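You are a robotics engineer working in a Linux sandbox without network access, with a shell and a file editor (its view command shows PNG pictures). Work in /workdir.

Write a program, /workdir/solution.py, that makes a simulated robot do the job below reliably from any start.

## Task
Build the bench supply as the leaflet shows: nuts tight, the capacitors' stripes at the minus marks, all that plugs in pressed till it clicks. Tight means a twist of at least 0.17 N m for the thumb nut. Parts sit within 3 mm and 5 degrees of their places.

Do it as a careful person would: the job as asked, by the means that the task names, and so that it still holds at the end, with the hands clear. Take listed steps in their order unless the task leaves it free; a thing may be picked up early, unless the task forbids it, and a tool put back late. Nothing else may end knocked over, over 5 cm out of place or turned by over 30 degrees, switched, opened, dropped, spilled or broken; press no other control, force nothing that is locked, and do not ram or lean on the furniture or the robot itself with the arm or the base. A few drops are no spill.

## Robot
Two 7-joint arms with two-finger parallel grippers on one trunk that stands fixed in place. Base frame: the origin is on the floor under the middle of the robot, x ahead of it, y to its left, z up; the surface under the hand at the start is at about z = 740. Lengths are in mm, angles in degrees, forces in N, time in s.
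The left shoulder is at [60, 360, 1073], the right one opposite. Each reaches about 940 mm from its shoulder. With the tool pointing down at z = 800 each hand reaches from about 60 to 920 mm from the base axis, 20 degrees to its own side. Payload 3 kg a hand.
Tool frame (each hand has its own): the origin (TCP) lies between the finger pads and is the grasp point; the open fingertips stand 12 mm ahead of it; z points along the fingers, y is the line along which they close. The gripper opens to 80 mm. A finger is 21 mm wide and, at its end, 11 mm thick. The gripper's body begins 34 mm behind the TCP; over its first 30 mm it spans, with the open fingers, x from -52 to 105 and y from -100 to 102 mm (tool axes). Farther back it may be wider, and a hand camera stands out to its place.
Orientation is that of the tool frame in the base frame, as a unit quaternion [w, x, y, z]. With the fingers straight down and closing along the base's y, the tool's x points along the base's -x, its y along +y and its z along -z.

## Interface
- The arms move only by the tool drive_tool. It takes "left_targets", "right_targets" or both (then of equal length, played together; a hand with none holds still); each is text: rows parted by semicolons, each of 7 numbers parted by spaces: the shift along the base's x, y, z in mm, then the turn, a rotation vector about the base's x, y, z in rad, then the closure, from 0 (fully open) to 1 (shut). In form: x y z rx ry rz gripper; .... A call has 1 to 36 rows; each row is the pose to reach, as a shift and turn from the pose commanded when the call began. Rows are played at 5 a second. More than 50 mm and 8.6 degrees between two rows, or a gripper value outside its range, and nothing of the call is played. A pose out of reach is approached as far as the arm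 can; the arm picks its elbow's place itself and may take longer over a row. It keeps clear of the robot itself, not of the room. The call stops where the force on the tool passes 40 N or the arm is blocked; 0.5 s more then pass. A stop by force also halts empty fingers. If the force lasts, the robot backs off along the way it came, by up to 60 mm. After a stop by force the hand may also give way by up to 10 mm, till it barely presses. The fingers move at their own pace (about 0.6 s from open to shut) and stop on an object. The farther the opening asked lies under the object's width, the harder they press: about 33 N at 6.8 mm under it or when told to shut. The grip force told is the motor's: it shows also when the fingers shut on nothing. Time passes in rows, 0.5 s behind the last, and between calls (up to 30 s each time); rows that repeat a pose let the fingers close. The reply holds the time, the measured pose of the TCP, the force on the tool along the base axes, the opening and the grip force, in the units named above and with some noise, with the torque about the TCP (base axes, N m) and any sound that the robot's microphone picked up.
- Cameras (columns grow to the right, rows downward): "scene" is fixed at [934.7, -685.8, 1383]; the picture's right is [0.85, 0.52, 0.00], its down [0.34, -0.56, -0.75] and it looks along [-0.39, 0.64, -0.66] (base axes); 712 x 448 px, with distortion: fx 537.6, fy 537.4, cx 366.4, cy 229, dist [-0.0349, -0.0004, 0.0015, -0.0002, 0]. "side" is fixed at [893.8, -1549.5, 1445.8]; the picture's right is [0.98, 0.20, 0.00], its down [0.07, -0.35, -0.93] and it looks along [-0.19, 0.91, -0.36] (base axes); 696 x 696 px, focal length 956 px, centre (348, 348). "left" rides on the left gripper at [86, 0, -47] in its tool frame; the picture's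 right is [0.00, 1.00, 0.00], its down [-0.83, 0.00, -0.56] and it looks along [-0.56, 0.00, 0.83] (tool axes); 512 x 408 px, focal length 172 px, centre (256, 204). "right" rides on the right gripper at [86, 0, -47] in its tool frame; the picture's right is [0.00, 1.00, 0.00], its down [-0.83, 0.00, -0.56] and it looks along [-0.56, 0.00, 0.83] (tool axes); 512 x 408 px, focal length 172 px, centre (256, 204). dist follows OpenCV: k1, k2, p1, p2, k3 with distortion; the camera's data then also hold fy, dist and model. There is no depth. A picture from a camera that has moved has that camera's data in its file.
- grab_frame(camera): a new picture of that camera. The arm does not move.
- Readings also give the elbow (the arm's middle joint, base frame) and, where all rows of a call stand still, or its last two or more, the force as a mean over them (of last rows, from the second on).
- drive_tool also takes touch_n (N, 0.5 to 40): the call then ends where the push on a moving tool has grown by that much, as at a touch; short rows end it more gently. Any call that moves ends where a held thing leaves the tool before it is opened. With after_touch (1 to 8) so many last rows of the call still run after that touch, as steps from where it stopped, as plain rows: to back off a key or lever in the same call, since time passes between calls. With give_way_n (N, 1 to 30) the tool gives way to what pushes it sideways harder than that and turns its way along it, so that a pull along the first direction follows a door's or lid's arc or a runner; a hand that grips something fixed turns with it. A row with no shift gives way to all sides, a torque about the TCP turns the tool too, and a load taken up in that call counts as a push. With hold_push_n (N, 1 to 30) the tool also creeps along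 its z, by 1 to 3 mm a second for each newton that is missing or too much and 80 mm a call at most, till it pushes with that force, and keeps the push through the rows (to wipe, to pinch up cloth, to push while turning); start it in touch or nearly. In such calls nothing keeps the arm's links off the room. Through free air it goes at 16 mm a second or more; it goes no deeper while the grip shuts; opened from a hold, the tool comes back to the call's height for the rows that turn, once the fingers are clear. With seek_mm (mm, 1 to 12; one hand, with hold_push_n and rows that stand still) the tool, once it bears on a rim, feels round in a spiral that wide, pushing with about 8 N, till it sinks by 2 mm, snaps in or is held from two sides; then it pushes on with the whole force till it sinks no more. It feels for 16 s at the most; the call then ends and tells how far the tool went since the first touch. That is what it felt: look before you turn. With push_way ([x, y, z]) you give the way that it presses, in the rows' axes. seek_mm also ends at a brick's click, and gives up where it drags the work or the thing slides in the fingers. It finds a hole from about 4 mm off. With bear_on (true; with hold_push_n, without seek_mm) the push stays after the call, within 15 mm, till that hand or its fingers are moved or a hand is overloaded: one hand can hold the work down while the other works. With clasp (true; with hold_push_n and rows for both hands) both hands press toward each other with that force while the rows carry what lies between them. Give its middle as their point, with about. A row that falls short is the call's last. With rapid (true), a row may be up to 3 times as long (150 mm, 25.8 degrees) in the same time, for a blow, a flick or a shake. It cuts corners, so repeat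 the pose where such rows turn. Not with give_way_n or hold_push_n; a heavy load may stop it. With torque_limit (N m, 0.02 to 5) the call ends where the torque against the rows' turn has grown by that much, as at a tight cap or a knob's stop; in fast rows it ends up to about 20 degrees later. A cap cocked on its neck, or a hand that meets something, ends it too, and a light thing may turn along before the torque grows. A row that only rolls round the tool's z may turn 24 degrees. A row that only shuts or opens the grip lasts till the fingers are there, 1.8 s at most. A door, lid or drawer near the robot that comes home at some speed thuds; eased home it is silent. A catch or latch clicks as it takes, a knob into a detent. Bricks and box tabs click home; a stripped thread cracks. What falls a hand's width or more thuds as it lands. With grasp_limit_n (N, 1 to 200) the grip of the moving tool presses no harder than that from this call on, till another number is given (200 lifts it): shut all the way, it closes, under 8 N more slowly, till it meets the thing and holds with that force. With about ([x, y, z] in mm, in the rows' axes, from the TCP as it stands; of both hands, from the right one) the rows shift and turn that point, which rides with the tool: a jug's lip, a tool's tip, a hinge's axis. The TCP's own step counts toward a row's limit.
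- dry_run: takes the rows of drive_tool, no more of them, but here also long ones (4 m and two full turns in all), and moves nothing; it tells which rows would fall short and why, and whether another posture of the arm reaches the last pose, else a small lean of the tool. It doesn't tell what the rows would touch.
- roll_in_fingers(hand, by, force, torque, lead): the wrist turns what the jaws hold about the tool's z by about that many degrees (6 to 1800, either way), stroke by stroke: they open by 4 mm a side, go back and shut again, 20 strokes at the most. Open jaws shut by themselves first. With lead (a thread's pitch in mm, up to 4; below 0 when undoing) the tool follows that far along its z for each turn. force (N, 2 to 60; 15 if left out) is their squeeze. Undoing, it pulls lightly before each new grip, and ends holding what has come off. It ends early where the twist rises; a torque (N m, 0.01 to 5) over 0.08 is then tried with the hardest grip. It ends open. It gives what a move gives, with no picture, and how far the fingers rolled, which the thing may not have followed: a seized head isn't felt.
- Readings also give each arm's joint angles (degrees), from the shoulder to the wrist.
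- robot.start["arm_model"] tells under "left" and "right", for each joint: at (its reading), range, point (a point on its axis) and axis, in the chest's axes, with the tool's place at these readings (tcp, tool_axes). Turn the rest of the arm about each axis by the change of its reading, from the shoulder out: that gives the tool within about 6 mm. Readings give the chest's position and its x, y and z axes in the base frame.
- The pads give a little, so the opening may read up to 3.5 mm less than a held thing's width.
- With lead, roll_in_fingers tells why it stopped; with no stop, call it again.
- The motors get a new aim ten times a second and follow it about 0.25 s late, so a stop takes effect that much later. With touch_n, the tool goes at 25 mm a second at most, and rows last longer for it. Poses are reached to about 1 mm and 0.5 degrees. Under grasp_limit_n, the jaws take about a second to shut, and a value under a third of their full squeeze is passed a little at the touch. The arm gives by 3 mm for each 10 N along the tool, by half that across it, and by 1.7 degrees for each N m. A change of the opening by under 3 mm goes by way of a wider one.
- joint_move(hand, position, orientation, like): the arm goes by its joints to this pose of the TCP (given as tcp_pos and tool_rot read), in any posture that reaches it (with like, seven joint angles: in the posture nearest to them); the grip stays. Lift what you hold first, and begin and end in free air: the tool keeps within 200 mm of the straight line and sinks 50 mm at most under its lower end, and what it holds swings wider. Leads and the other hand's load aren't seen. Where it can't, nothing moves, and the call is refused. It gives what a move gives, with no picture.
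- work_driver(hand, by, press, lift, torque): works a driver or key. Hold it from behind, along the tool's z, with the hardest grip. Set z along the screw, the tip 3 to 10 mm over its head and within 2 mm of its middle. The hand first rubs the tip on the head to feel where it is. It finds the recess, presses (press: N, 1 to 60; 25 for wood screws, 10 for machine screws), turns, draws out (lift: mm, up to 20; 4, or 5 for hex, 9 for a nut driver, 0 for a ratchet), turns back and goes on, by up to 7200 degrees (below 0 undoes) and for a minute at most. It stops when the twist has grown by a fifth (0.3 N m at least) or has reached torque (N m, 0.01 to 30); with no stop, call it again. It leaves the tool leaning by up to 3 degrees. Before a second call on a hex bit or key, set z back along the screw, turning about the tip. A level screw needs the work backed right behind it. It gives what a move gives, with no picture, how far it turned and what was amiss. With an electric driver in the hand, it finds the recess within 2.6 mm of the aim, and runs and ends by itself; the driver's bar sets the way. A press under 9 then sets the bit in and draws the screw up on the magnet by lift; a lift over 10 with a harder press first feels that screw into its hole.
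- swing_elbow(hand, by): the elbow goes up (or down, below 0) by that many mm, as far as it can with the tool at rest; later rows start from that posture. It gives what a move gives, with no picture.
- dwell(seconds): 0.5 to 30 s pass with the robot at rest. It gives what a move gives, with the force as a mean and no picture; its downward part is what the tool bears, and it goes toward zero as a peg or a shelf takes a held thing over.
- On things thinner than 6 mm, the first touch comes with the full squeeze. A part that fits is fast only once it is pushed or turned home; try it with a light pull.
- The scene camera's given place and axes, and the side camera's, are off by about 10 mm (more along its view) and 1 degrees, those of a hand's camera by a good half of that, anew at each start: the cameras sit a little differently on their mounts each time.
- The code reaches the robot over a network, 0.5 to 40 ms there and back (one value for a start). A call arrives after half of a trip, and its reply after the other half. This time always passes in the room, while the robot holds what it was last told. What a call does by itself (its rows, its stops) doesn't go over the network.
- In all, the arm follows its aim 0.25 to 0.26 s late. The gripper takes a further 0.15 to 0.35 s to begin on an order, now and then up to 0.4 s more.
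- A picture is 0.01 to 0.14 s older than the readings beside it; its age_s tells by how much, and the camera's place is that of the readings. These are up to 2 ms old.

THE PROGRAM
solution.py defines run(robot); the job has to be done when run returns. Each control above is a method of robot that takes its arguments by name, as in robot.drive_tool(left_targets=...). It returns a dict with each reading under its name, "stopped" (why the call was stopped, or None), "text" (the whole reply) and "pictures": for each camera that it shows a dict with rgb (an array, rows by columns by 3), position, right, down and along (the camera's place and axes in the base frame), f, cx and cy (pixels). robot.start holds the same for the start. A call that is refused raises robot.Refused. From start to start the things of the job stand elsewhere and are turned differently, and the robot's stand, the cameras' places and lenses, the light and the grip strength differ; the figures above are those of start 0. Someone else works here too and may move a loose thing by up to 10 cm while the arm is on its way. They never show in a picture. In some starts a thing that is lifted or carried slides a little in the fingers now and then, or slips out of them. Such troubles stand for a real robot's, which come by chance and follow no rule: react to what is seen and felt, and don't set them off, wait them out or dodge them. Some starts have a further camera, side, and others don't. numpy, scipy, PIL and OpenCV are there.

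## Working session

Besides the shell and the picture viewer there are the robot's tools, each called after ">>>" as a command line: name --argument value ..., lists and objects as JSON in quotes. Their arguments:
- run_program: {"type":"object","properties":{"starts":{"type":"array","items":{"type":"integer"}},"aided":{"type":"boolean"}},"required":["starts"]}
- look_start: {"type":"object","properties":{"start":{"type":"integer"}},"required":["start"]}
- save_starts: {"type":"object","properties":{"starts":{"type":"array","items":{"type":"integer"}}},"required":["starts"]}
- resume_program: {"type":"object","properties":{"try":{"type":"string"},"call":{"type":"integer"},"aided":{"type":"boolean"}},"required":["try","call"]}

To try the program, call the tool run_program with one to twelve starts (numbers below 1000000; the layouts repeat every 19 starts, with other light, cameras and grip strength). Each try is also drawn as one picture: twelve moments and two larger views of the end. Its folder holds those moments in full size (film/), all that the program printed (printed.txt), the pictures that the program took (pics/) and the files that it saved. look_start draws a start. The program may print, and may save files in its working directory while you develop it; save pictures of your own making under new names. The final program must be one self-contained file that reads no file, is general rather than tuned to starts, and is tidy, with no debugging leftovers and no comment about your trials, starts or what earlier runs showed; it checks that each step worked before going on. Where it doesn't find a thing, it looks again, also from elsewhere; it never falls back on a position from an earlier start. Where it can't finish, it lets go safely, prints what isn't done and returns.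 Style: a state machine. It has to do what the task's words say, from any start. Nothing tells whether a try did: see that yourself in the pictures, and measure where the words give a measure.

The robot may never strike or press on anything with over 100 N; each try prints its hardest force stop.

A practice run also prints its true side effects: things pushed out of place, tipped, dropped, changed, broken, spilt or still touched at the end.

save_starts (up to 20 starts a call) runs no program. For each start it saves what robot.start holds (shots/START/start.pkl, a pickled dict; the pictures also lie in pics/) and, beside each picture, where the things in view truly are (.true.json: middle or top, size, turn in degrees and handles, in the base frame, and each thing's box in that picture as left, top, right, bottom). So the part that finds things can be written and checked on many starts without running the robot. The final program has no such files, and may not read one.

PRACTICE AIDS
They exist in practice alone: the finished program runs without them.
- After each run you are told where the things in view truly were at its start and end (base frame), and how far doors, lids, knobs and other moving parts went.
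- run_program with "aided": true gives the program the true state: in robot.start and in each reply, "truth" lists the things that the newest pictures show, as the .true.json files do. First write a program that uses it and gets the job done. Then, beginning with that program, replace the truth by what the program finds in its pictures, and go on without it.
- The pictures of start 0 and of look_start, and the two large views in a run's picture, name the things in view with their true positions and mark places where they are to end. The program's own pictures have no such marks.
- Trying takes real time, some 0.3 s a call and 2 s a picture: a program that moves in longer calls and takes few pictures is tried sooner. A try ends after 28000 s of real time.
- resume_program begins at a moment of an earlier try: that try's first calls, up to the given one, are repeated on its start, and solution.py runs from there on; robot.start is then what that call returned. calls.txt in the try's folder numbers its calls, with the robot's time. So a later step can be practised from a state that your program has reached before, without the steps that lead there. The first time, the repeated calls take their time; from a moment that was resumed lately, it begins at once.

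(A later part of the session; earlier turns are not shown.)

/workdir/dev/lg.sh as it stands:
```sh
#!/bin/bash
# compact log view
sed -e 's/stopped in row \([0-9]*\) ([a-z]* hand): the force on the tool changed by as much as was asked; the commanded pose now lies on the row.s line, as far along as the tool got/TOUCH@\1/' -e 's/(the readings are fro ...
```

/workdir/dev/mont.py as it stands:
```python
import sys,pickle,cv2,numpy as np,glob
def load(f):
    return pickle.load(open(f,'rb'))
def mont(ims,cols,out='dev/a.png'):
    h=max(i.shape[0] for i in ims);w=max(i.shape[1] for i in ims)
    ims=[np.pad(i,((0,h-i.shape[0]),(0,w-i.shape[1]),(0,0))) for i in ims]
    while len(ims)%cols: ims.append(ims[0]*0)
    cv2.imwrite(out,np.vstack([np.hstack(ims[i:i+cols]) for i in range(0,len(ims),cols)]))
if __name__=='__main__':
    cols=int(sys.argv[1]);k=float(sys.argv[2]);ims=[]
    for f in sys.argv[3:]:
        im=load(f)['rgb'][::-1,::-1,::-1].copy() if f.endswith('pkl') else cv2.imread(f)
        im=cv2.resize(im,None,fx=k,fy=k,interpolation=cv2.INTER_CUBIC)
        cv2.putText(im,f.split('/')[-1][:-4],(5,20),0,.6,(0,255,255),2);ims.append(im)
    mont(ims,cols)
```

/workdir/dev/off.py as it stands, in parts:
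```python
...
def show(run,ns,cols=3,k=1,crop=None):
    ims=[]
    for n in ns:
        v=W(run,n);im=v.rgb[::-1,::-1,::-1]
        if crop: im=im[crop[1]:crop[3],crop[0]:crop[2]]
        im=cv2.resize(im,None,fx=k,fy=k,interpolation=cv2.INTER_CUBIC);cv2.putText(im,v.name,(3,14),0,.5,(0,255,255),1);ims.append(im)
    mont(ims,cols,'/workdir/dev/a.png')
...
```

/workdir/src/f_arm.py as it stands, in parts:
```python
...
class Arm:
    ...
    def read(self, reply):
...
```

```bash
cd /workdir && dev/lg.sh runs/016_start8/log.txt | cut -c1-210 | awk '/>> carry|>> insert|>> fasten|>> check|>> recover/{p=1} />> release|>> choose|>> pick/{p=0} p||/^plan/' | grep -v '^>> ' | sed -n 1,135p
```

```text
plan spacer STACK left score 0.99 ease 1.00/1.00 tip 3 w 14 skew 0.0 lean 0 yaw -120->-125 open 26/26 cpu 1 [530.2 125.2 0.0 | yaw -50.0 tilt 0.0]
#46 t=107 l n=13 [-47.5, -125.7, 59.1] -> 482.8 3.5 82.8 F[0.5, -0.1, -0.6] op 12.7 g 31 
fit check_hold spacer [ 1.7 -0. 0. ] [-0. 0. -0.] 0.78
fit check_hold spacer [-6. -0.1 3.5] [-0. 3.1 0. ] 0.74
fit check_base chassis [-0.4 0.7 0. ] [0. 0. 0.] 0.79
#48 t=109 l n=5 [1.7, 0.4, -17.2] {touch_n: 4} -> 483.9 1.8 66.0 F[-1.2, -0.8, 0.5] op 12.7 g 31 err [ 1.4 -1.7 41.4] [ 0.1 -0.2 -0. ]
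#49 t=110 l n=5 [0.6, 2.1, -4.4] {touch_n: 4} -> 485.3 4.9 61.0 F[0.3, 0.1, 0.6] op 12.7 g 31 err [-0.4 1.2 36.4] [-0.2 0. -0. ]
#50 t=111 l n=2 [-0.8, -1.0, -1.9] {touch_n: 4} -> 483.9 3.8 59.9 F[0.2, 0.7, -0.8] op 12.7 g 31 err [-0.4 -0.5 35.3] [ 0.1 0.5 -0. ]
#51 t=113 l n=22 [0.6, 0.1, -39.3] {touch_n: 4} -> 484.7 2.3 56.3 F[-1.4, 0.9, 0.0] op 12.7 g 31 TOUCH@5 err [ 1.3 -0.7 31.7] [ 0.1 0.5 -0. ]
#52 t=114 l n=2 [0.0, 0.0, 0.0] {hold_push_n: 9} -> 484.6 2.5 51.5 F[-0.6, -0.1, 0.0] op 12.7 g 32 err [ 1.1 -0.7 26.9] [ 0.1 0.5 -0. ]
!! TROUBLE insert Trouble(the spacer did not go in)
#53 t=115 l n=6 [0.0, 0.0, 11.1] -> 485.2 2.7 62.5 F[0.8, -0.5, 0.2] op 12.7 g 31 
#54 t=116 l n=3 [-0.7, 1.2, 20.1] -> 484.0 3.1 82.5 F[0.4, 0.2, 0.2] op 12.7 g 31 
fit check_hold spacer [ 0.6 -0.5 0. ] [-0. -0. -0.] 0.75
fit check_hold spacer [-2.5 -0.5 1.3] [ 0. -1. 0.2] 0.95
fit check_base chassis [ 0.4 -0.8 0. ] [ 0. 0. -0.1] 0.73
#56 t=118 l n=5 [1.9, 1.7, -15.5] {touch_n: 4} -> 485.8 6.1 65.7 F[0.0, -0.8, 0.2] op 12.7 g 31 err [-1. 0.8 39.7] [ 0.3 -0.3 -0.1]
#57 t=119 l n=3 [0.1, -1.3, -2.7] {touch_n: 4} -> 486.2 3.8 65.3 F[0.2, -0.9, 0.3] op 12.7 g 30 err [ 1. -0.3 39.3] [-0.1 0. 0.4]
#58 t=121 l n=5 [-0.3, 1.0, -4.8] {touch_n: 4} -> 486.4 4.8 60.8 F[-0.7, 0.5, 0.1] op 12.7 g 31 err [ 0.3 0.4 34.8] [-0.1 0.1 -0.1]
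#59 t=122 l n=22 [-0.5, 0.0, -38.8] {touch_n: 4} -> 485.0 4.2 56.6 F[-1.7, -1.1, 0.8] op 12.7 g 31 TOUCH@6 err [-0. -1.1 30.6] [-0.2 0. -0.1]
#60 t=123 l n=2 [0.0, 0.0, 0.0] {hold_push_n: 9} -> 484.7 4.1 52.6 F[-3.4, -2.8, 1.3] op 12.7 g 31 err [-0.1 -1.5 26.6] [-0.2 0. -0.2]
!! TROUBLE insert Trouble(the spacer did not go in)
#61 t=125 l n=6 [0.0, 0.0, 11.4] -> 485.6 4.9 64.4 F[0.8, 0.2, -0.7] op 12.7 g 31 
#62 t=126 l n=3 [0.3, -0.1, 19.6] -> 485.5 4.1 84.2 F[-0.5, -0.8, -0.1] op 12.7 g 31 
fit check_hold spacer [0.1 0. 0. ] [ 0. 0. -0.] 0.95
fit check_hold spacer [-0.3 0. 0.1] [ 0. 0.2 -0. ] 0.90
fit check_base chassis [-0.3 0.9 0. ] [ 0. 0. -0.3] 0.77
#64 t=128 l n=5 [1.3, 2.2, -17.2] {touch_n: 4} -> 487.2 6.5 67.0 F[1.0, 0.1, 0.0] op 12.7 g 31 err [ 0.1 0.5 41. ] [ 0.2 -0.3 -0.2]
#65 t=129 l n=5 [-0.4, -0.2, -4.0] {touch_n: 4} -> 486.3 7.3 62.3 F[0.4, 0.6, -0.2] op 12.7 g 31 err [-1.1 0.2 36.3] [ 0. -0. 0.1]
#66 t=130 l n=2 [0.5, -1.0, -1.8] {touch_n: 4} -> 487.5 5.8 60.9 F[1.3, 0.5, -0.5] op 12.7 g 30 err [ 0.8 0.3 34.9] [-0.1 0. 0.2]
#67 t=132 l n=22 [-0.7, 0.5, -38.9] {touch_n: 4} -> 487.4 5.7 57.7 F[0.3, -0.2, -0.4] op 12.7 g 30 TOUCH@4 err [ 0.8 0.2 31.7] [0. 0.1 0.2]
#68 t=133 l n=2 [0.0, 0.0, 0.0] {hold_push_n: 9} -> 487.5 5.4 57.6 F[-3.1, 3.0, 12.9] op 12.7 g 31 err [ 1.1 0.1 31.6] [-0.1 0. 0.1]
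#69 t=138 l n=2 [0.0, 0.0, 0.0] {hold_push_n: 10, seek_mm: 4} -> 484.9 4.7 24.8 F[-1.0, 0.6, 0.7] op 12.7 g 31 the left tool went since the first touch: [-2.4, -0.8, -32.7] / stopped in row 2 (left hand): it sa
judge check spacer [-0.3 0.7 0. ] 0.0 0.58
plan spacer STACK left score 0.97 ease 1.00/1.00 tip 3 w 14 skew 0.0 lean 0 yaw -160->-215 open 26/26 cpu 0 [464.3 178.1 0.0 | yaw -50.0 tilt 0.0]
#80 t=156 l n=19 [120.8, -297.4, 57.6] -> 584.3 -118.6 79.3 F[0.2, -0.1, 0.2] op 12.7 g 31 
fit check_hold spacer [-0.1 0.1 0. ] [ 0. -0. 0.] 0.61
fit check_hold spacer [-2.9 -0.1 1.6] [ 0. -0.8 -0. ] 0.89
fit check_base chassis [-0.2 -0.4 0. ] [0. 0. 0.1] 0.76
#82 t=158 l n=5 [2.9, -3.5, -13.7] {touch_n: 4} -> 588.4 -123.0 66.5 F[-0.2, 0.1, -0.1] op 12.7 g 31 err [ 0.5 1.4 41.9] [ 0.1 0.1 -0.3]
#83 t=159 l n=5 [-1.2, 0.9, -4.9] {touch_n: 4} -> 586.7 -122.9 62.2 F[-0.3, 0.4, 0.3] op 12.7 g 31 err [ 0.9 -0.2 37.6] [0.1 0.1 0.2]
#84 t=160 l n=3 [0.5, 0.8, -3.1] {touch_n: 4} -> 587.8 -122.3 58.6 F[-0.5, 0.0, 0.7] op 12.7 g 31 err [ 0.2 0.5 34. ] [-0.3 -0.3 0.3]
#85 t=162 l n=21 [-0.6, 0.2, -38.0] {touch_n: 4} -> 586.8 -121.1 55.2 F[-0.3, 0.5, -0.4] op 12.7 g 31 TOUCH@5 err [-0.7 -0.7 30.6] [-0.3 -0.3 -0.3]
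#86 t=162 l n=2 [0.0, 0.0, 0.0] {hold_push_n: 9} -> 586.9 -121.2 55.1 F[-5.7, 5.9, 10.7] op 12.7 g 31 err [-0.6 -0.6 30.5] [-0.5 -0.4 -0.4]
#87 t=166 l n=2 [0.0, 0.0, 0.0] {hold_push_n: 10, seek_mm: 4} -> 585.4 -120.0 23.2 F[-0.8, 0.0, 1.0] op 12.7 g 31 the left tool went since the first touch: [-1.4, 1.2, -32.2] / stopped in row 2 (left hand): it 
judge check spacer [0.1 1.1 0. ] 0.0 0.55
plan transformer STACK left score 0.03 ease 1.00/0.14 tip 19.5 w 58.4 skew 0.0 lean 0 yaw -230->-245 open 70/70 cpu 1 [367.1 101.7 0.0 | yaw -50.0 tilt 0.0]
#98 t=183 l n=12 [197.2, -60.6, 85.6] -> 562.8 42.4 123.5 F[0.6, -0.3, -5.0] op 57.6 g 31 
fit check_hold transformer [-0.1 -0.2 0. ] [0. 0. 0.] 0.63
fit check_hold transformer [ 0.9 0.1 -1.9] [-0. -0.9 0. ] 0.64
fit check_base chassis [0. 0.4 0. ] [0. 0. 0.1] 0.88
#100 t=185 l n=5 [1.3, -1.4, -15.8] {touch_n: 4} -> 563.9 40.2 109.0 F[0.4, -0.1, -4.4] op 57.6 g 31 err [ 0.7 -0.6 68.3] [-0. -0. -0.2]
#101 t=187 l n=5 [0.2, 0.8, -5.3] {touch_n: 4} -> 566.3 40.5 102.7 F[-0.4, 0.2, -5.1] op 57.6 g 31 err [ 1.5 1.7 62. ] [-0. -0.2 -0.2]
#102 t=188 l n=3 [-2.2, 0.5, -1.5] {touch_n: 4} -> 563.3 41.2 102.1 F[0.9, -0.2, -3.7] op 57.6 g 31 err [-0.6 -1. 61.4] [-0.5 0.2 0.4]
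#103 t=195 l n=35 [0.8, -0.2, -65.4] {touch_n: 4} -> 564.2 40.9 40.9 F[0.4, 0.2, -3.2] op 57.6 g 30 TOUCH@34 err [ 0.1 -0. 0.2] [-0. -0. -0.1]
#104 t=196 l n=2 [0.0, 0.0, 0.0] {hold_push_n: 9} -> 564.4 40.9 40.9 F[-2.4, 1.2, 4.3] op 57.6 g 31 err [0.3 0.1 0.2] [-0.1 -0.1 -0.2]
judge check transformer [ 1. -0.5 0. ] 0.0 0.63
plan board STACK left score 0.90 ease 1.00/1.00 tip 3.5 w 20 skew 0.0 lean -10 yaw -135->-140 open 32/32 cpu 0 [576.0 188.0 12.0 | yaw -45.0 tilt 0.0]
#115 t=214 l n=14 [-38.3, -240.8, 47.9] -> 463.0 -15.7 81.5 F[-0.4, 0.2, -0.5] op 19.0 g 31 
fit check_hold board [ 0.4 -0.3 0. ] [ 0. -0. -0.2] 0.81
fit check_hold board [-0.2 -0.5 -0.3] [-0. -0. 0.1] 0.80
fit check_base chassis [-0.6 -0.2 0. ] [0. 0. 0.1] 0.86
#117 t=216 l n=5 [2.1, 0.4, -14.7] {touch_n: 4} -> 466.3 -15.1 68.5 F[0.3, 0.5, -1.1] op 19.0 g 31 err [ 0.7 1. 28.9] [ 0.1 -0.1 -0.1]
#118 t=217 l n=5 [-1.2, -0.2, -5.7] {touch_n: 4} -> 466.3 -14.8 64.0 F[-0.6, -0.6, -0.7] op 19.0 g 31 err [ 0.2 1.7 24.1] [0.1 0.1 0.3]
#119 t=218 l n=3 [-1.2, -0.5, -3.7] {touch_n: 4} -> 464.7 -15.9 60.7 F[0.4, 0.2, -0.3] op 19.0 g 31 err [ 0.2 -0.9 20.8] [ 0.1 0.1 -0.2]
#120 t=222 l n=15 [0.4, 0.6, -24.9] {touch_n: 4} -> 464.6 -15.7 39.6 F[1.0, 0.3, 0.0] op 19.0 g 30 TOUCH@13 err [ 0.1 -1. -0.1] [ 0.1 -0. -0.3]
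#121 t=223 l n=2 [0.0, 0.0, 0.0] {hold_push_n: 9} -> 465.2 -16.4 38.5 F[-0.4, 2.4, 7.6] op 19.0 g 31 err [ 1. -0.7 -1.1] [ 0.4 0. -0.2]
judge check board [ 1.1 -0.4 0. ] -0.1 0.69
plan clamp disc STACK left score 0.99 ease 1.00/1.00 tip 5 w 17.4 skew 0.0 lean 0 yaw -150->-170 open 29/29 cpu 0 [409.9 26.4 0.0 | yaw -50.0 tilt 0.0]
#132 t=238 l n=9 [153.0, 16.1, 86.0] -> 564.8 44.7 111.0 F[-0.4, 0.7, -0.5] op 16.5 g 30 
fit check_hold clamp disc [ 0.4 -0.2 0. ] [-0. -0. 0.] 0.91
fit check_hold clamp disc [-0.2 -0.2 0.1] [-0. 1. 0.] 0.89
fit check_base chassis [ 0.7 -0.4 0. ] [ 0. 0. -0.1] 0.85
#134 t=240 l n=5 [0.3, -3.9, -16.8] {touch_n: 4} -> 564.6 39.3 93.1 F[-0.3, 0.2, -0.5] op 16.5 g 31 err [ 1.3 -1. 35.9] [ 0.1 -0. -0. ]
#135 t=241 l n=3 [0.5, 1.5, -2.9] {touch_n: 4} -> 564.9 40.4 90.7 F[-0.3, 0.6, -0.7] op 16.5 g 31 err [ 0.3 -0.5 33.5] [-0.4 0.2 -0. ]
#136 t=242 l n=3 [0.2, 0.4, -3.0] {touch_n: 4} -> 565.7 40.5 88.1 F[-0.3, -0.4, 0.4] op 16.5 g 31 err [ 0.5 0.5 30.9] [ 0.1 -0. -0. ]
#137 t=246 l n=20 [-0.6, 0.3, -34.9] {touch_n: 4} -> 564.6 40.6 57.3 F[0.1, 0.1, -0.5] op 16.5 g 31 TOUCH@19 err [ 0.1 -0.5 0.1] [ 0.1 -0. -0. ]
#138 t=247 l n=2 [0.0, 0.0, 0.0] {hold_push_n: 9} -> 564.6 40.7 57.2 F[-0.5, 1.1, 9.1] op 16.5 g 31 err [ 0. -0.5 -0. ] [ 0.2 -0.2 -0. ]
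judge check clamp disc [-0. -0.3 0. ] 0.0 0.69
plan thumb nut SCREW left score 0.99 ease 1.00/1.00 tip 9.5 w 24 skew 0.0 lean 0 yaw -160->-140 open 36/36 cpu 2 [461.2 96.8 0.0 | yaw -50.0 tilt 0.0]
#149 t=264 l n=8 [20.8, -94.2, 59.6] -> 485.3 4.5 88.4 F[-0.4, -1.0, -0.6] op 21.2 g 31 
fit check_hold thumb nut [ 0. -0.3 0. ] [0. 0. 0.] 0.69
fit check_hold thumb nut [ 2.5 -0.2 -1.6] [0. 3.2 0. ] 0.73
fit check_base chassis [-0.8 1.3 0. ] [0. 0. 0.4] 0.78
#151 t=266 l n=5 [-1.3, -1.3, -17.6] {touch_n: 4} -> 483.0 2.5 71.1 F[0.5, -1.1, -0.9] op 21.2 g 31 err [-0.5 -1.2 25.3] [-0.2 -0.1 -0. ]
#152 t=268 l n=5 [1.0, 0.7, -4.3] {touch_n: 4} -> 484.7 2.0 65.6 F[-0.1, 0.5, -0.5] op 21.2 g 31 err [ 1.1 -0.7 19.8] [ 0.1 0.2 -0. ]
#153 t=268 l n=2 [-0.7, 1.2, -1.3] {touch_n: 4} -> 482.9 3.2 65.3 F[-0.9, -0.1, -0.9] op 21.2 g 30 err [-1. -0.5 19.5] [ 0.1 0.2 -0. ]
#154 t=271 l n=14 [1.1, -0.0, -23.5] {touch_n: 4} -> 484.3 3.3 51.8 F[0.4, -0.1, -0.9] op 21.2 g 31 TOUCH@9 err [0.2 0.2 6. ] [-0.2 -0. -0.2]
#155 t=272 l n=2 [0.0, 0.0, 0.0] {hold_push_n: 9} -> 484.3 3.3 51.7 F[-3.1, 0.0, 10.9] op 21.2 g 31 err [0.2 0.1 5.9] [-0.4 -0.1 -0.2]
#156 t=274 l n=2 [0.0, 0.0, 0.0] -> 484.3 3.3 51.8 F[-0.4, 0.0, -0.3] op 33.2 g 0 
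#157 t=276 l n=11 [-0.9, -0.6, 2.1] {rapid: True} -> 483.2 3.5 50.0 F[-0.1, -1.1, -1.1] op 33.2 g 0 
#158 t=278 l n=2 [0.0, 0.0, 0.0] {grasp_limit_n: 12} -> 483.7 3.1 49.8 F[2.7, -1.8, 0.4] op 22.9 g 12 
#159 t=281 l n=13 [-0.0, -0.0, -0.8] {torque_limit: 0.1} -> 483.4 2.6 49.3 F[-1.3, -0.3, 1.3] op 21.8 g 12 
#160 t=282 l n=2 [0.0, 0.0, 0.0] -> 483.4 2.4 48.4 F[0.0, -0.6, -0.3] op 32.9 g 0 
#161 t=286 l n=15 [-0.0, 0.3, 4.7] {rapid: True} -> 483.3 3.0 53.1 F[1.1, -0.5, -0.4] op 32.9 g 0 
#162 t=288 l n=2 [0.0, 0.0, 0.0] {grasp_limit_n: 12} -> 483.4 2.8 53.2 F[0.9, -0.4, 0.1] op 23.4 g 12 
#163 t=291 l n=13 [-0.0, 0.0, -0.8] {torque_limit: 0.1} -> 483.6 2.5 52.9 F[2.4, -0.8, 2.4] op 21.8 g 12 
#164 t=292 l n=2 [0.0, 0.0, 0.0] -> 482.8 2.6 51.9 F[0.3, 0.2, -0.2] op 32.8 g 0 
#165 t=296 l n=15 [0.6, 0.1, 0.4] {rapid: True} -> 483.0 3.3 52.9 F[0.5, -0.7, -0.2] op 32.8 g 0 
#166 t=297 l n=2 [0.0, 0.0, 0.0] {grasp_limit_n: 12} -> 483.4 3.7 52.5 F[-0.9, -0.2, 0.2] op 23.2 g 12 
#167 t=300 l n=13 [0.0, -0.0, -0.8] {torque_limit: 0.1} -> 482.9 4.0 51.6 F[-3.9, 3.0, 0.9] op 22.1 g 11 
#168 t=302 l n=2 [0.0, 0.0, 0.0] -> 482.9 4.0 51.7 F[-0.3, -0.2, 0.6] op 32.8 g 0 
#169 t=306 l n=16 [0.5, -1.3, -0.2] {rapid: True} -> 484.9 2.5 52.4 F[0.0, 0.3, 0.5] op 32.8 g 0 
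#170 t=308 l n=2 [0.0, 0.0, 0.0] {grasp_limit_n: 12} -> 483.3 3.6 51.4 F[-4.6, 3.9, -0.1] op 23.4 g 11 
#171 t=311 l n=13 [-0.0, 0.0, -0.8] {torque_limit: 0.1} -> 483.1 4.0 50.9 F[-2.3, 3.2, -0.8] op 21.7 g 11 
#172 t=312 l n=2 [0.0, 0.0, 0.0] -> 483.0 4.0 50.9 F[0.1, -0.2, -0.6] op 32.8 g 0 
#173 t=316 l n=15 [0.4, -1.3, -0.2] {rapid: True} -> 485.9 0.4 51.0 F[0.5, 0.2, 0.2] op 32.8 g 0 
#174 t=318 l n=2 [0.0, 0.0, 0.0] {grasp_limit_n: 12} -> 483.4 2.1 50.0 F[-7.4, 5.6, 1.0] op 22.8 g 10 
#175 t=321 l n=13 [-0.0, 0.0, -0.8] {torque_limit: 0.1} -> 484.4 1.1 49.7 F[-3.4, 2.2, 0.1] op 21.8 g 11 
#176 t=323 l n=2 [0.0, 0.0, 0.0] -> 484.5 1.0 49.8 F[-0.3, -0.3, -0.2] op 32.8 g 0 
#177 t=327 l n=16 [-1.1, 1.7, 0.1] {rapid: True} -> 484.9 3.4 49.9 F[0.3, 0.8, -0.2] op 32.8 g 0 
#178 t=328 l n=2 [0.0, 0.0, 0.0] {grasp_limit_n: 12} -> 483.9 3.0 49.8 F[-0.4, 0.3, 1.2] op 23.2 g 12 
#179 t=332 l n=13 [0.0, -0.0, -0.8] {torque_limit: 0.1} -> 483.5 3.1 49.4 F[-1.0, -0.6, 0.0] op 21.8 g 11 
#180 t=333 l n=2 [0.0, 0.0, 0.0] -> 483.5 3.1 49.4 F[0.2, -0.3, -0.4] op 32.6 g 0 
#181 t=336 l n=15 [-0.1, -0.4, -0.3] {rapid: True} -> 483.2 1.6 49.6 F[-0.5, 0.6, -0.4] op 32.6 g 0 
#182 t=338 l n=2 [0.0, 0.0, 0.0] {grasp_limit_n: 12} -> 482.8 1.6 49.5 F[0.5, 0.3, -0.4] op 22.9 g 12 
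#183 t=341 l n=13 [-0.0, -0.0, -0.8] {torque_limit: 0.1} -> 483.9 2.8 48.8 F[-1.0, 0.2, 1.9] op 21.8 g 11 
#184 t=342 l n=2 [0.0, 0.0, 0.0] -> 484.0 2.9 47.9 F[0.0, 0.2, -0.3] op 32.8 g 0 
#185 t=346 l n=15 [-0.6, -0.2, 0.4] {rapid: True} -> 482.9 1.3 48.5 F[1.1, -0.1, 0.2] op 32.8 g 0 
#186 t=348 l n=2 [0.0, 0.0, 0.0] {grasp_limit_n: 12} -> 482.5 1.6 48.5 F[-3.6, 1.4, 1.0] op 23.2 g 11 
#187 t=351 l n=13 [-0.0, 0.0, -0.8] {torque_limit: 0.1} -> 483.8 2.4 47.9 F[-1.8, 2.1, -0.2] op 21.7 g 12 
#188 t=352 l n=2 [0.0, 0.0, 0.0] -> 483.9 1.7 48.0 F[-0.1, 0.2, 0.8] op 33.0 g 0 
#189 t=356 l n=16 [-0.5, 1.0, 0.0] {rapid: True} -> 482.3 3.2 47.9 F[0.7, -0.1, -0.1] op 33.0 g 0 
#190 t=358 l n=2 [0.0, 0.0, 0.0] {grasp_limit_n: 12} -> 483.1 2.8 48.3 F[0.4, 0.5, -0.4] op 23.1 g 11 
#191 t=359 l n=13 [-0.0, 0.0, -0.8] {torque_limit: 0.1} -> 482.3 2.5 48.7 F[-2.6, 0.4, 0.0] op 22.2 g 8 stopped in row 3 (left hand): the torque grew by the amount asked
#192 t=360 l n=2 [0.0, 0.0, 0.0] -> 483.5 2.7 48.5 F[0.0, 0.3, -0.6] op 33.2 g 0 
#193 t=361 l n=2 [-0.1, 0.0, -0.5] {rapid: True} -> 483.2 2.9 48.1 F[-0.7, 0.2, 0.4] op 33.2 g 0 
#194 t=362 l n=2 [0.0, 0.0, 0.0] {grasp_limit_n: 200} -> 483.0 2.9 48.2 F[-0.8, 0.7, 0.3] op 22.5 g 31 
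#195 t=368 l n=30 [-0.0, 0.0, -0.2] {torque_limit: 0.25} -> 482.5 2.8 48.1 F[0.8, 0.6, 0.7] op 21.3 g 31 stopped in row 17 (left hand): the torque grew by the amount asked
judge check thumb nut [-0.5 -0.5 0. ] 0.0 0.96
plan thumb nut SCREW left score 0.98 ease 1.00/1.00 tip 9.5 w 24 skew 0.0 lean 0 yaw -10->-50 open 36/36 cpu 1 [425.8 140.7 0.0 | yaw -50.0 tilt 0.0]
#206 t=384 l n=15 [159.4, -260.4, 59.5] -> 583.8 -119.8 89.6 F[0.1, 0.2, -0.5] op 22.3 g 31 
fit check_hold thumb nut [-0.4 -0.3 0. ] [-0. 0. 0.] 0.53
fit check_hold thumb nut [ 1.7 -0.1 -0.7] [0. 2.5 0. ] 0.71
fit check_base chassis [-0.4 -1.5 0. ] [ 0. 0. -0.6] 0.88
```

```bash
cd /workdir && cat > dev/lg2.sh <<'EOF'
#!/bin/bash
# very compact log: plans, fits, insert moves, troubles
/workdir/dev/lg.sh "$1" | awk '/^>> /{st=$2} /^plan|^!!|^judge|^END|^stock/{print;next} /^fit/{print;next} st=="insert"&&/^#/{print;next} /stopped|left the tool|heard|out of reach/&&st!="fasten"{print}' | sed -e 's/^#\([0-9]*\) t=[0-9]* [lr] n=[0-9]* \[[^]]*\]/#\1/' -e 's/ -> [-0-9.]* [-0-9.]* [-0-9.]* F/ F/' -e 's/ g [0-9]* / /' -e 's/{touch_n: /{t/' -e 's/hold_push_n: /p/' -e 's/fit check_//' -e 's/the [a-z]* tool went since the first touch://' -e 's/stopped in row [0-9]* ([a-z]* hand)://' -e 's/\[ /[/g' | cut -c1-${2:-170}
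EOF
chmod +x dev/lg2.sh; dev/lg2.sh runs/016_start8/log.txt | awk '/plan capacitor/{p=1} p' | grep -v -E '^#[0-9]+ \{t4\} F\[[^]]*\] op [0-9.]+ err'
```

```text
plan capacitor PLUG right score 0.90 ease 1.00/1.00 tip 15 w 21.8 skew 0.0 lean 10 yaw 75->69 open 34/34 cpu 2 [770.4 -324.5 11.0 | yaw -44.9 tilt 0.0]
judge pick capacitor [0.3 -0.8 0. ] 0.0 0.60
hold capacitor [0.3 -0. 0. ] [-0. 0. 0.] 0.60
hold capacitor [-0.7 -0. 0.2] [0. -1.2 0.5] 0.65
base chassis [0.9 0. 0. ] [0. 0. 0.1] 0.86
base board [0.2 -0.5 0. ] [0. 0. -0.] 0.89
#318 {t4} F[0.9, 0.6, -0.2] op 20.6 TOUCH@5 err [-0. 0.1 6.4] [0.1 0.4 0.1]
#319 {p9} F[-1.0, -1.4, 7.8] op 20.6 err [-0.1 0.5 5.7] [0. 0.3 0.1]
#320 {p10, seek_mm: 4} F[0.3, -0.3, 0.0] op 20.6  [-0.6, -0.2, -3.9] / heard: snap /  it sank and bears again, or is held from two sides err [-0.2 -0.2 1.9] [-0.2 -0.1 0.
judge check capacitor [-0.1 1.2 0. ] 0.0 0.67
plan capacitor PLUG right score 0.97 ease 1.00/1.00 tip 15 w 21.8 skew 0.0 lean 0 yaw 145->139 open 34/34 cpu 0 [732.2 -286.3 11.0 | yaw -44.9 tilt 0.0]
judge pick capacitor [0.1 -0.1 0. ] 0.0 0.55
hold capacitor [0.1 -0.2 0. ] [0. -0. 0.] 0.62
hold capacitor [0.7 -0.5 -0.9] [0. -1.2 0. ] 0.80
base chassis [-0.1 -0. 0. ] [0. 0. 0.1] 0.82
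base board [-0.1 0.4 0. ] [0. 0. -0.1] 0.95
#336 {t4} F[-0.9, 0.7, -0.4] op 20.6 TOUCH@5 err [-0. 0.4 5.1] [0.3 0. -0.2]
#337 {p9} F[-3.7, -0.5, 10.1] op 20.6 err [0. 0.6 4.7] [-0.2 -0.3 -0.1]
#338 {p10, seek_mm: 4} F[-0.1, 1.0, 0.0] op 20.6  [-1.1, -1.3, -4.1] / heard: snap /  it sank and bears again, or is held from two sides err [0.2 -0.6 0.9] [0.5 -0.4 -0. 
judge check capacitor [-0.2 -0.1 0. ] 0.0 0.66
plan relay PLUG right score 0.71 ease 0.76/1.00 tip 5 w 25.6 skew 0.0 lean 0 yaw 135->129 open 38/38 cpu 0 [750.5 -191.8 32.0 | yaw -44.8 tilt 0.0]
judge pick relay [0.6 -0.2 0. ] -1.0 0.50
hold relay [2.3 0. 0. ] [0. -0. 0.] 0.71
hold relay [0.1 -0. -1.3] [-0. 0.4 -0.4] 0.92
base chassis [-0. -0.4 0. ] [0. 0. -0.1] 0.86
base board [0.1 -0.1 0. ] [0. 0. -0.1] 0.87
#354 {t4} F[-0.6, 0.0, 0.5] op 25.3 TOUCH@5 err [0.9 -0.8 6.3] [0.2 -0.1 -0.2]
#355 {p9} F[-2.7, -0.3, 8.5] op 25.3 err [0.2 0.2 5.6] [0.1 0. -0.1]
#356 {p10, seek_mm: 4} F[-0.2, -0.3, 0.0] op 25.3  [-0.3, 0.8, -5.5] / heard: snap /  it sank and bears again, or is held from two sides err [-0.6 0.4 0.1] [0.4 -0.2 0.5]
judge check relay [0.1 0.8 0. ] 1.2 0.40
plan rectifier PLUG right score 0.97 ease 1.00/1.00 tip 3 w 21.4 skew 0.0 lean 0 yaw 135->129 open 33/33 cpu 0 [694.0 -248.2 11.0 | yaw -44.9 tilt 0.0]
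judge pick rectifier [0.7 -0.5 0. ] 0.9 0.53
hold rectifier [0.8 0. 0. ] [-0. -0. -0.] 0.67
hold rectifier [-4.1 0. 2.3] [0. -0.1 -0.2] 0.95
base chassis [0.2 0. 0. ] [0. 0. -0.1] 0.84
base board [-0.1 -0.2 0. ] [0. 0. 0.3] 0.88
#372 {t4} F[0.6, 0.6, 1.2] op 21.1 TOUCH@6 err [-0.1 -0.6 4.1] [-0.1 0.1 -0.1]
#373 {p9} F[-1.5, 2.4, 0.5] op 21.1 err [-2.6 0.3 0.7] [0.3 0.1 0.2]
#374 {p14} F[-6.5, 1.3, 12.0] op 21.1 heard: snap err [-2.7 0. -2.3] [0.3 0.1 0.2]
judge check rectifier [1.1 0. 0. ] 0.6 0.00
plan fuse carrier PLUG right score 0.91 ease 1.00/1.00 tip 2.5 w 16.4 skew 0.0 lean -10 yaw 100->84 open 28/28 cpu 1 [786.3 -227.6 32.0 | yaw -50.0 tilt 0.0]
judge pick fuse carrier [0.7 -0. 0. ] 0.0 0.62
hold fuse carrier [0.6 -0.1 0. ] [0. 0. 0.] 0.88
hold fuse carrier [-1.5 -0.1 0.7] [0. 0.3 0. ] 0.92
base chassis [0.2 0.3 0. ] [0. 0. 0.1] 0.82
#390 {t4} F[1.5, 0.8, -2.0] op 15.7 TOUCH@11 err [0.6 -0.2 15.4] [-0.1 0.2 0.1]
#391 {p9} F[-0.9, 2.7, 3.9] op 15.7 err [0.6 -0.4 10.1] [-0. 0.4 0.1]
#392 {p14} F[-1.2, 0.9, 8.2] op 15.7 err [0.1 -0.2 6.9] [-0. 0.4 0.1]
#393 {p20} F[-2.0, 0.3, 9.3] op 15.7 heard: snap err [0.3 -0.4 0.1] [-0.1 0.2 0.1]
judge check fuse carrier [-0.1 0.6 0. ] 0.0 0.46
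plan heat sink PLUG right score 0.97 ease 1.00/1.00 tip 24 w 49.8 skew 0.0 lean 0 yaw 135->129 open 62/62 cpu 0 [824.0 -265.1 32.0 | yaw -44.8 tilt 0.0]
judge pick heat sink [0.5 -0.1 0. ] 0.1 0.72
hold heat sink [0.4 0.2 0. ] [0. -0. 0.] 0.90
hold heat sink [0. 0.1 -0.3] [0. 0.8 -0.2] 0.88
base chassis [-0.1 -0.2 0. ] [0. 0. 0.1] 0.86
#409 {t4} F[1.7, 2.1, -2.3] op 49.9 heard: snap / TOUCH@7 err [0.3 -0.5 0.2] [-0. 0.1 0. ]
judge check heat sink [-0.1 0. 0. ] 0.4 0.74
plan fan REST right score -0.17 ease 0.32/1.00 tip 27 w 12 skew -24 lean -45 yaw 218->165 open 41/24 cpu 3 [931.4 -197.2 0.0 | yaw -28.3 tilt 0.0]
judge pick fan [-0.4 0.2 0. ] -2.0 0.57
hold fan [-0.9 0. 0. ] [-0. 0. -0.] 0.72
hold fan [-0.2 -0.1 1.6] [0. -0. 0.2] 0.95
#424 {t4} F[0.3, -0.5, -0.2] op 11.3 TOUCH@2 err [0.8 -0.7 3.2] [-0.2 0.1 -0.5]
#425 {t4} F[-0.8, 0.5, -0.2] op 11.3 TOUCH@3 err [0.5 -0.7 3.2] [-0.1 0.1 -0.2]
plan fan PLUG right score 0.96 ease 1.00/1.00 tip 24 w 41 skew 0.0 lean 0 yaw 75->129 open 53/53 cpu 0 [366.6 101.5 0.0 | yaw -105.2 tilt 0.0]
judge pick fan [-0.3 -0.3 0. ] -0.7 0.65
hold fan [-0.8 -0.3 0. ] [-0. 0. -0.] 0.75
hold fan [-0.4 -0.2 0.4] [0. -2.4 -1.2] 0.80
base chassis [0.6 -0.6 0. ] [0. 0. 0.2] 0.85
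#441 {t4} F[0.8, 1.1, 0.1] op 40.1 TOUCH@5 err [0.5 -0.5 12.2] [0.2 -0.2 0.2]
#442 {p9} F[0.7, 1.6, 0.9] op 40.1 err [0.3 -0.1 7.2] [0.4 0. 0.1]
#443 {p14} F[1.2, 2.4, 2.3] op 40.1 err [0.4 -0.2 -0.2] [0.3 -0. 0.1]
#444 {p20} F[-4.6, -1.2, 18.4] op 40.1 err [0.4 0.1 -0.4] [0. -0.1 0.1]
judge check fan [0.6 -0.1 0. ] 0.6 0.60
plan panel PLUG right score 0.89 ease 1.00/1.00 tip 34 w 19 skew 0.0 lean -10 yaw 221->129 open 31/31 cpu 0 [724.0 19.2 0.0 | yaw 41.0 tilt 0.0]
judge pick panel [0.2 -0.3 0. ] -0.0 0.75
hold panel [-0.1 0.3 0. ] [0. 0. -0.2] 0.62
hold panel [0.7 0.4 -0.4] [-0. 0.2 0.1] 0.79
base chassis [-0.4 -0.3 0. ] [0. 0. -0.3] 0.85
#460 {t4} F[-1.2, -0.6, 0.4] op 17.9 heard: snap / TOUCH@8 err [0.1 -0.1 0.1] [0.1 0.1 -0. ]
judge check panel [0.1 0.7 0. ] 0.2 0.78
plan meter PLUG right score 0.65 ease 0.99/0.92 tip 22 w 37 skew 0.0 lean -17 yaw 132->129 open 49/45 cpu 1 [803.7 -87.7 0.0 | yaw -47.6 tilt 0.0]
judge pick meter [0.6 0.5 0. ] 0.4 0.87
hold meter [0. -0.2 0. ] [-0. -0. -0.] 0.84
hold meter [-0. -0.2 0.3] [0. 0.5 -0.1] 0.92
base chassis [0.4 1.4 0. ] [0. 0. -0.3] 0.81
base panel [-0.3 -0.3 0. ] [0. 0. 0.3] 0.81
#476 {t4} F[0.7, 1.6, -0.6] op 37.0 heard: snap / TOUCH@14 err [-0.1 -0.5 0.3] [-0.2 0.2 0. ]
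#477 F[0.0, 0.0, -0.7] op 44.9 heard: pop
judge check meter [-0.2 -0.3 0. ] 0.4 0.99
plan red knob PLUG right score 0.76 ease 1.00/1.00 tip 3 w 20.2 skew 0.0 lean -31 yaw 200->54 open 32/32 cpu 4 [826.5 -39.8 0.0 | yaw -50.0 tilt 0.0]
judge pick red knob [0.4 0.9 0. ] 0.0 0.52
hold red knob [-0.6 -0.2 0. ] [0. -0. 0.] 0.81
hold red knob [-0.4 -0.3 1.2] [-0. 2.6 -0. ] 0.72
base chassis [-0.5 -0.8 0. ] [0. 0. 0.1] 0.82
base panel [0.1 0.3 0. ] [0. 0. 0.1] 1.00
#492 {t4} F[-0.3, -2.9, 2.0] op 19.0 heard: snap / TOUCH@3 err [0.1 -1. 11.4] [0.4 0. -0.1]
judge check red knob [0.1 0.5 0. ] 0.0 0.79
plan blue knob PLUG right score 0.80 ease 1.00/1.00 tip 3 w 20.2 skew 0.0 lean -24 yaw 200->204 open 32/32 cpu 2 [860.6 -107.3 0.0 | yaw -50.0 tilt 0.0]
judge pick blue knob [0.5 1.1 0. ] 0.0 0.65
hold blue knob [-0.2 -0.1 0. ] [0. 0. 0.] 0.74
hold blue knob [-1. -0.1 1.1] [-0. 2.3 -0.1] 0.85
base chassis [-0.3 0.1 0. ] [0. 0. 0.1] 0.75
base panel [-0.2 0. 0. ] [0. 0. -0.3] 1.00
#508 {t4} F[-1.1, -0.1, 0.2] op 19.6 heard: snap / TOUCH@9 err [-0.1 0.1 -0.8] [-0.1 -0.1 -0.1]
judge check blue knob [0.4 -0.1 0. ] 0.0 0.75
END 0 [snap, snap, snap, snap, snap, snap, snap, snap, pop, snap, snap]
```

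```bash
cd /workdir && grep -n -A32 '>> carry meter' runs/016_start8/log.txt | cut -c1-260 | sed -n 1,34p; grep -n -A22 '>> carry red knob' runs/016_start8/log.txt | cut -c1-300; ls runs/016_start8 | head -20; ls runs/016_start8/film
```

```text
833:>> carry meter
834-   #471 t=864 drive r n=11 last=[-124.0, -29.4, 68.6]  -> 679.8 -118.0 114.1 F[-0.4, 0.5, -0.6] M[0.0, -0.02, 0.0] op 37.0 g 31 
835-   look w073_right
836-fit check_hold meter [ 0.  -0.2  0. ] [-0. -0. -0.] 0.84
837-fit check_hold meter [-0.  -0.2  0.3] [ 0.   0.5 -0.1] 0.92
838-fit check_base chassis [0.4 1.4 0. ] [ 0.   0.  -0.3] 0.81
839-fit check_base panel [-0.3 -0.3  0. ] [0.  0.  0.3] 0.81
840->> insert meter
841-   #473 t=866 drive r n=5 last=[-0.0, 1.4, -17.9] {'touch_n': 4} -> 680.1 -116.6 94.8 F[-0.9, -0.3, 0.3] M[-0.01, 0.01, -0.02] op 37.0 g 31 
842-      err [ 0.2  0.3 22.6] [0.  0.1 0. ]
843-   #474 t=867 drive r n=2 last=[-0.3, 0.0, -2.6] {'touch_n': 4} -> 679.5 -115.7 91.1 F[0.3, -0.1, -0.6] M[0.0, 0.01, 0.03] op 37.0 g 31 
844-      err [-0.9  0.4 18.9] [0.  0.1 0. ]
845-   #475 t=868 drive r n=2 last=[0.3, -0.9, -1.4] {'touch_n': 4} -> 679.6 -115.8 90.2 F[0.4, 0.6, 0.0] M[-0.04, 0.0, 0.04] op 37.0 g 31 
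846-      err [-0.8  0.4 18. ] [0.  0.1 0. ]
847-   #476 t=871 drive r n=14 last=[0.2, -0.8, -22.0] {'touch_n': 4} -> 679.5 -116.8 72.5 F[0.7, 1.6, -0.6] M[0.0, 0.05, -0.03] op 37.0 g 31 heard: snap / stopped in row 14 (right hand): the force on the tool changed by as much as was asked; the commanded pos
848-      err [-0.1 -0.5  0.3] [-0.2  0.2  0. ]
849->> release meter
850-   #477 t=872 drive r n=2 last=[0.0, 0.0, 0.0]  -> 680.1 -116.7 73.0 F[0.0, 0.0, -0.7] M[-0.02, 0.02, -0.02] op 44.9 g 0 heard: pop
851-   #478 t=874 drive r n=5 last=[0.0, 0.0, 10.0]  -> 679.9 -118.4 82.9 F[0.0, 0.5, 0.3] M[0.0, 0.0, -0.01] op 44.9 g 0 
852-   #479 t=875 drive r n=3 last=[0.0, 0.0, 30.0]  -> 679.0 -118.1 113.1 F[0.0, 0.6, -0.1] M[-0.03, 0.0, 0.02] op 44.9 g 0 
853->> check meter
854-   look w074_right
855-judge check meter [-0.2 -0.3  0. ] 0.4 0.99
856->> choose red knob
857-   #480 dry_run {} every row is in reach
858-plan red knob PLUG right score 0.76 ease 1.00/1.00 tip 3 w 20.2 skew 0.0 lean -31 yaw 200->54 open 32/32 cpu 4 [826.5 -39.8 0.0 | yaw -50.0 tilt 0.0]
859->> pick red knob
860-   #481 t=882 drive r n=14 last=[147.5, 78.3, -49.4]  -> 826.9 -39.4 63.3 F[-0.2, 0.0, 0.3] M[-0.01, -0.01, -0.01] op 32.3 g 0 
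861-   look w075_right
862-judge pick red knob [0.4 0.9 0. ] 0.0 0.52
863-   #483 t=884 drive r n=8 last=[0.6, -0.1, -40.6] {'touch_n': 5} -> 828.2 -39.3 22.4 F[-1.0, -0.4, -0.2] M[0.03, -0.02, -0.03] op 32.3 g 0 
864-   #484 t=885 drive r n=2 last=[-0.7, -0.2, -3.7] {'touch_n': 5} -> 827.1 -39.4 19.2 F[-0.2, -0.2, 0.3] M[0.0, -0.02, -0.01] op 32.3 g 0 
865-   #485 t=887 drive r n=2 last=[0.0, 0.0, 0.0] {'grasp_limit_n': 200} -> 827.2 -39.7 19.0 F[0.8, -0.3, -0.6] M[0.01, -0.01, 0.02] op 19.1 g 32 
867:>> carry red knob
868-   #487 t=894 drive r n=25 last=[-182.0, -107.5, 83.5]  -> 645.4 -147.9 108.8 F[-0.4, 0.8, -0.7] M[0.03, 0.01, -0.02] op 19.0 g 31 
869-   look w076_right
870-fit check_hold red knob [-0.6 -0.2  0. ] [ 0. -0.  0.] 0.81
871-fit check_hold red knob [-0.4 -0.3  1.2] [-0.   2.6 -0. ] 0.72
872-fit check_base chassis [-0.5 -0.8  0. ] [0.  0.  0.1] 0.82
873-fit check_base panel [0.1 0.3 0. ] [0.  0.  0.1] 1.00
874->> insert red knob
875-   #489 t=896 drive r n=5 last=[-0.3, 2.7, -16.8] {'touch_n': 4} -> 645.7 -143.8 92.8 F[0.5, 0.6, 0.1] M[-0.01, 0.0, -0.01] op 19.0 g 31 
876-      err [-0.2 -1.5 18.8] [ 0.2  0.1 -0.1]
877-   #490 t=897 drive r n=5 last=[-0.6, -1.4, -4.8] {'touch_n': 4} -> 644.7 -146.5 89.3 F[-1.4, 0.0, 0.1] M[0.0, 0.01, -0.05] op 19.0 g 31 
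878-      err [ 0.1  1.2 15.3] [-0.3  0.1 -0.1]
879-   #491 t=898 drive r n=5 last=[0.4, 1.3, -3.8] {'touch_n': 4} -> 645.5 -144.1 85.3 F[-0.3, -0.8, 2.7] M[-0.02, -0.02, 0.0] op 19.0 g 31 
880-      err [-0.1 -1.1 11.3] [ 0.2  0.1 -0.1]
881-   #492 t=900 drive r n=10 last=[-0.4, -1.1, -15.3] {'touch_n': 4} -> 645.3 -144.1 85.4 F[-0.3, -2.9, 2.0] M[-0.07, 0.01, 0.0] op 19.0 g 31 heard: snap / stopped in row 3 (right hand): the force on the tool changed by as much as was asked; the commanded pose now lies on the row's line, as far al
882-      err [ 0.1 -1.  11.4] [ 0.4  0.  -0.1]
883->> release red knob
884-   #493 t=901 drive r n=2 last=[0.0, 0.0, 0.0]  -> 644.8 -142.6 85.2 F[-1.0, 0.2, 0.4] M[0.03, 0.0, -0.01] op 32.1 g 0 
885-   #494 t=902 drive r n=5 last=[0.0, 0.0, 10.0]  -> 645.9 -144.3 96.1 F[0.0, 0.3, -0.2] M[0.02, 0.01, -0.03] op 32.1 g 0 
886-   #495 t=904 drive r n=3 last=[0.0, 0.0, 30.0]  -> 644.5 -143.3 126.0 F[0.2, -0.6, 0.8] M[0.04, 0.01, 0.01] op 32.1 g 0 
887->> check red knob
888-   look w077_right
889-judge check red knob [0.1 0.5 0. ] 0.0 0.79
calls.txt
film
film.png
log.txt
pics
printed.txt
solution.py
st_039.pkl
st_073.pkl
st_091.pkl
st_108.pkl
st_125.pkl
st_142.pkl
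st_199.pkl
st_252.pkl
st_305.pkl
st_324.pkl
st_342.pkl
st_360.pkl
st_378.pkl
00_0s.png
01_33s.png
02_96s.png
03_121s.png
04_176s.png
05_222s.png
06_308s.png
07_388s.png
08_538s.png
09_666s.png
10_866s.png
11_938s.png
```

```bash
cd /workdir && export OMP_NUM_THREADS=1 && python3 -c "
exec(open('dev/off.py').read())
show('016_start8',[73,74,76,77,79,80],3,2,(130,20,380,240))
" ; ls runs/016_start8/w0[78]*; cat runs/016_start8/printed.txt
```

```text
runs/016_start8/w070_right.pkl
runs/016_start8/w071_right.pkl
runs/016_start8/w072_right.pkl
runs/016_start8/w073_right.pkl
runs/016_start8/w074_right.pkl
runs/016_start8/w075_right.pkl
runs/016_start8/w076_right.pkl
runs/016_start8/w077_right.pkl
runs/016_start8/w078_right.pkl
runs/016_start8/w079_right.pkl
runs/016_start8/w080_right.pkl
insert: the spacer did not go in
insert: the spacer did not go in
```

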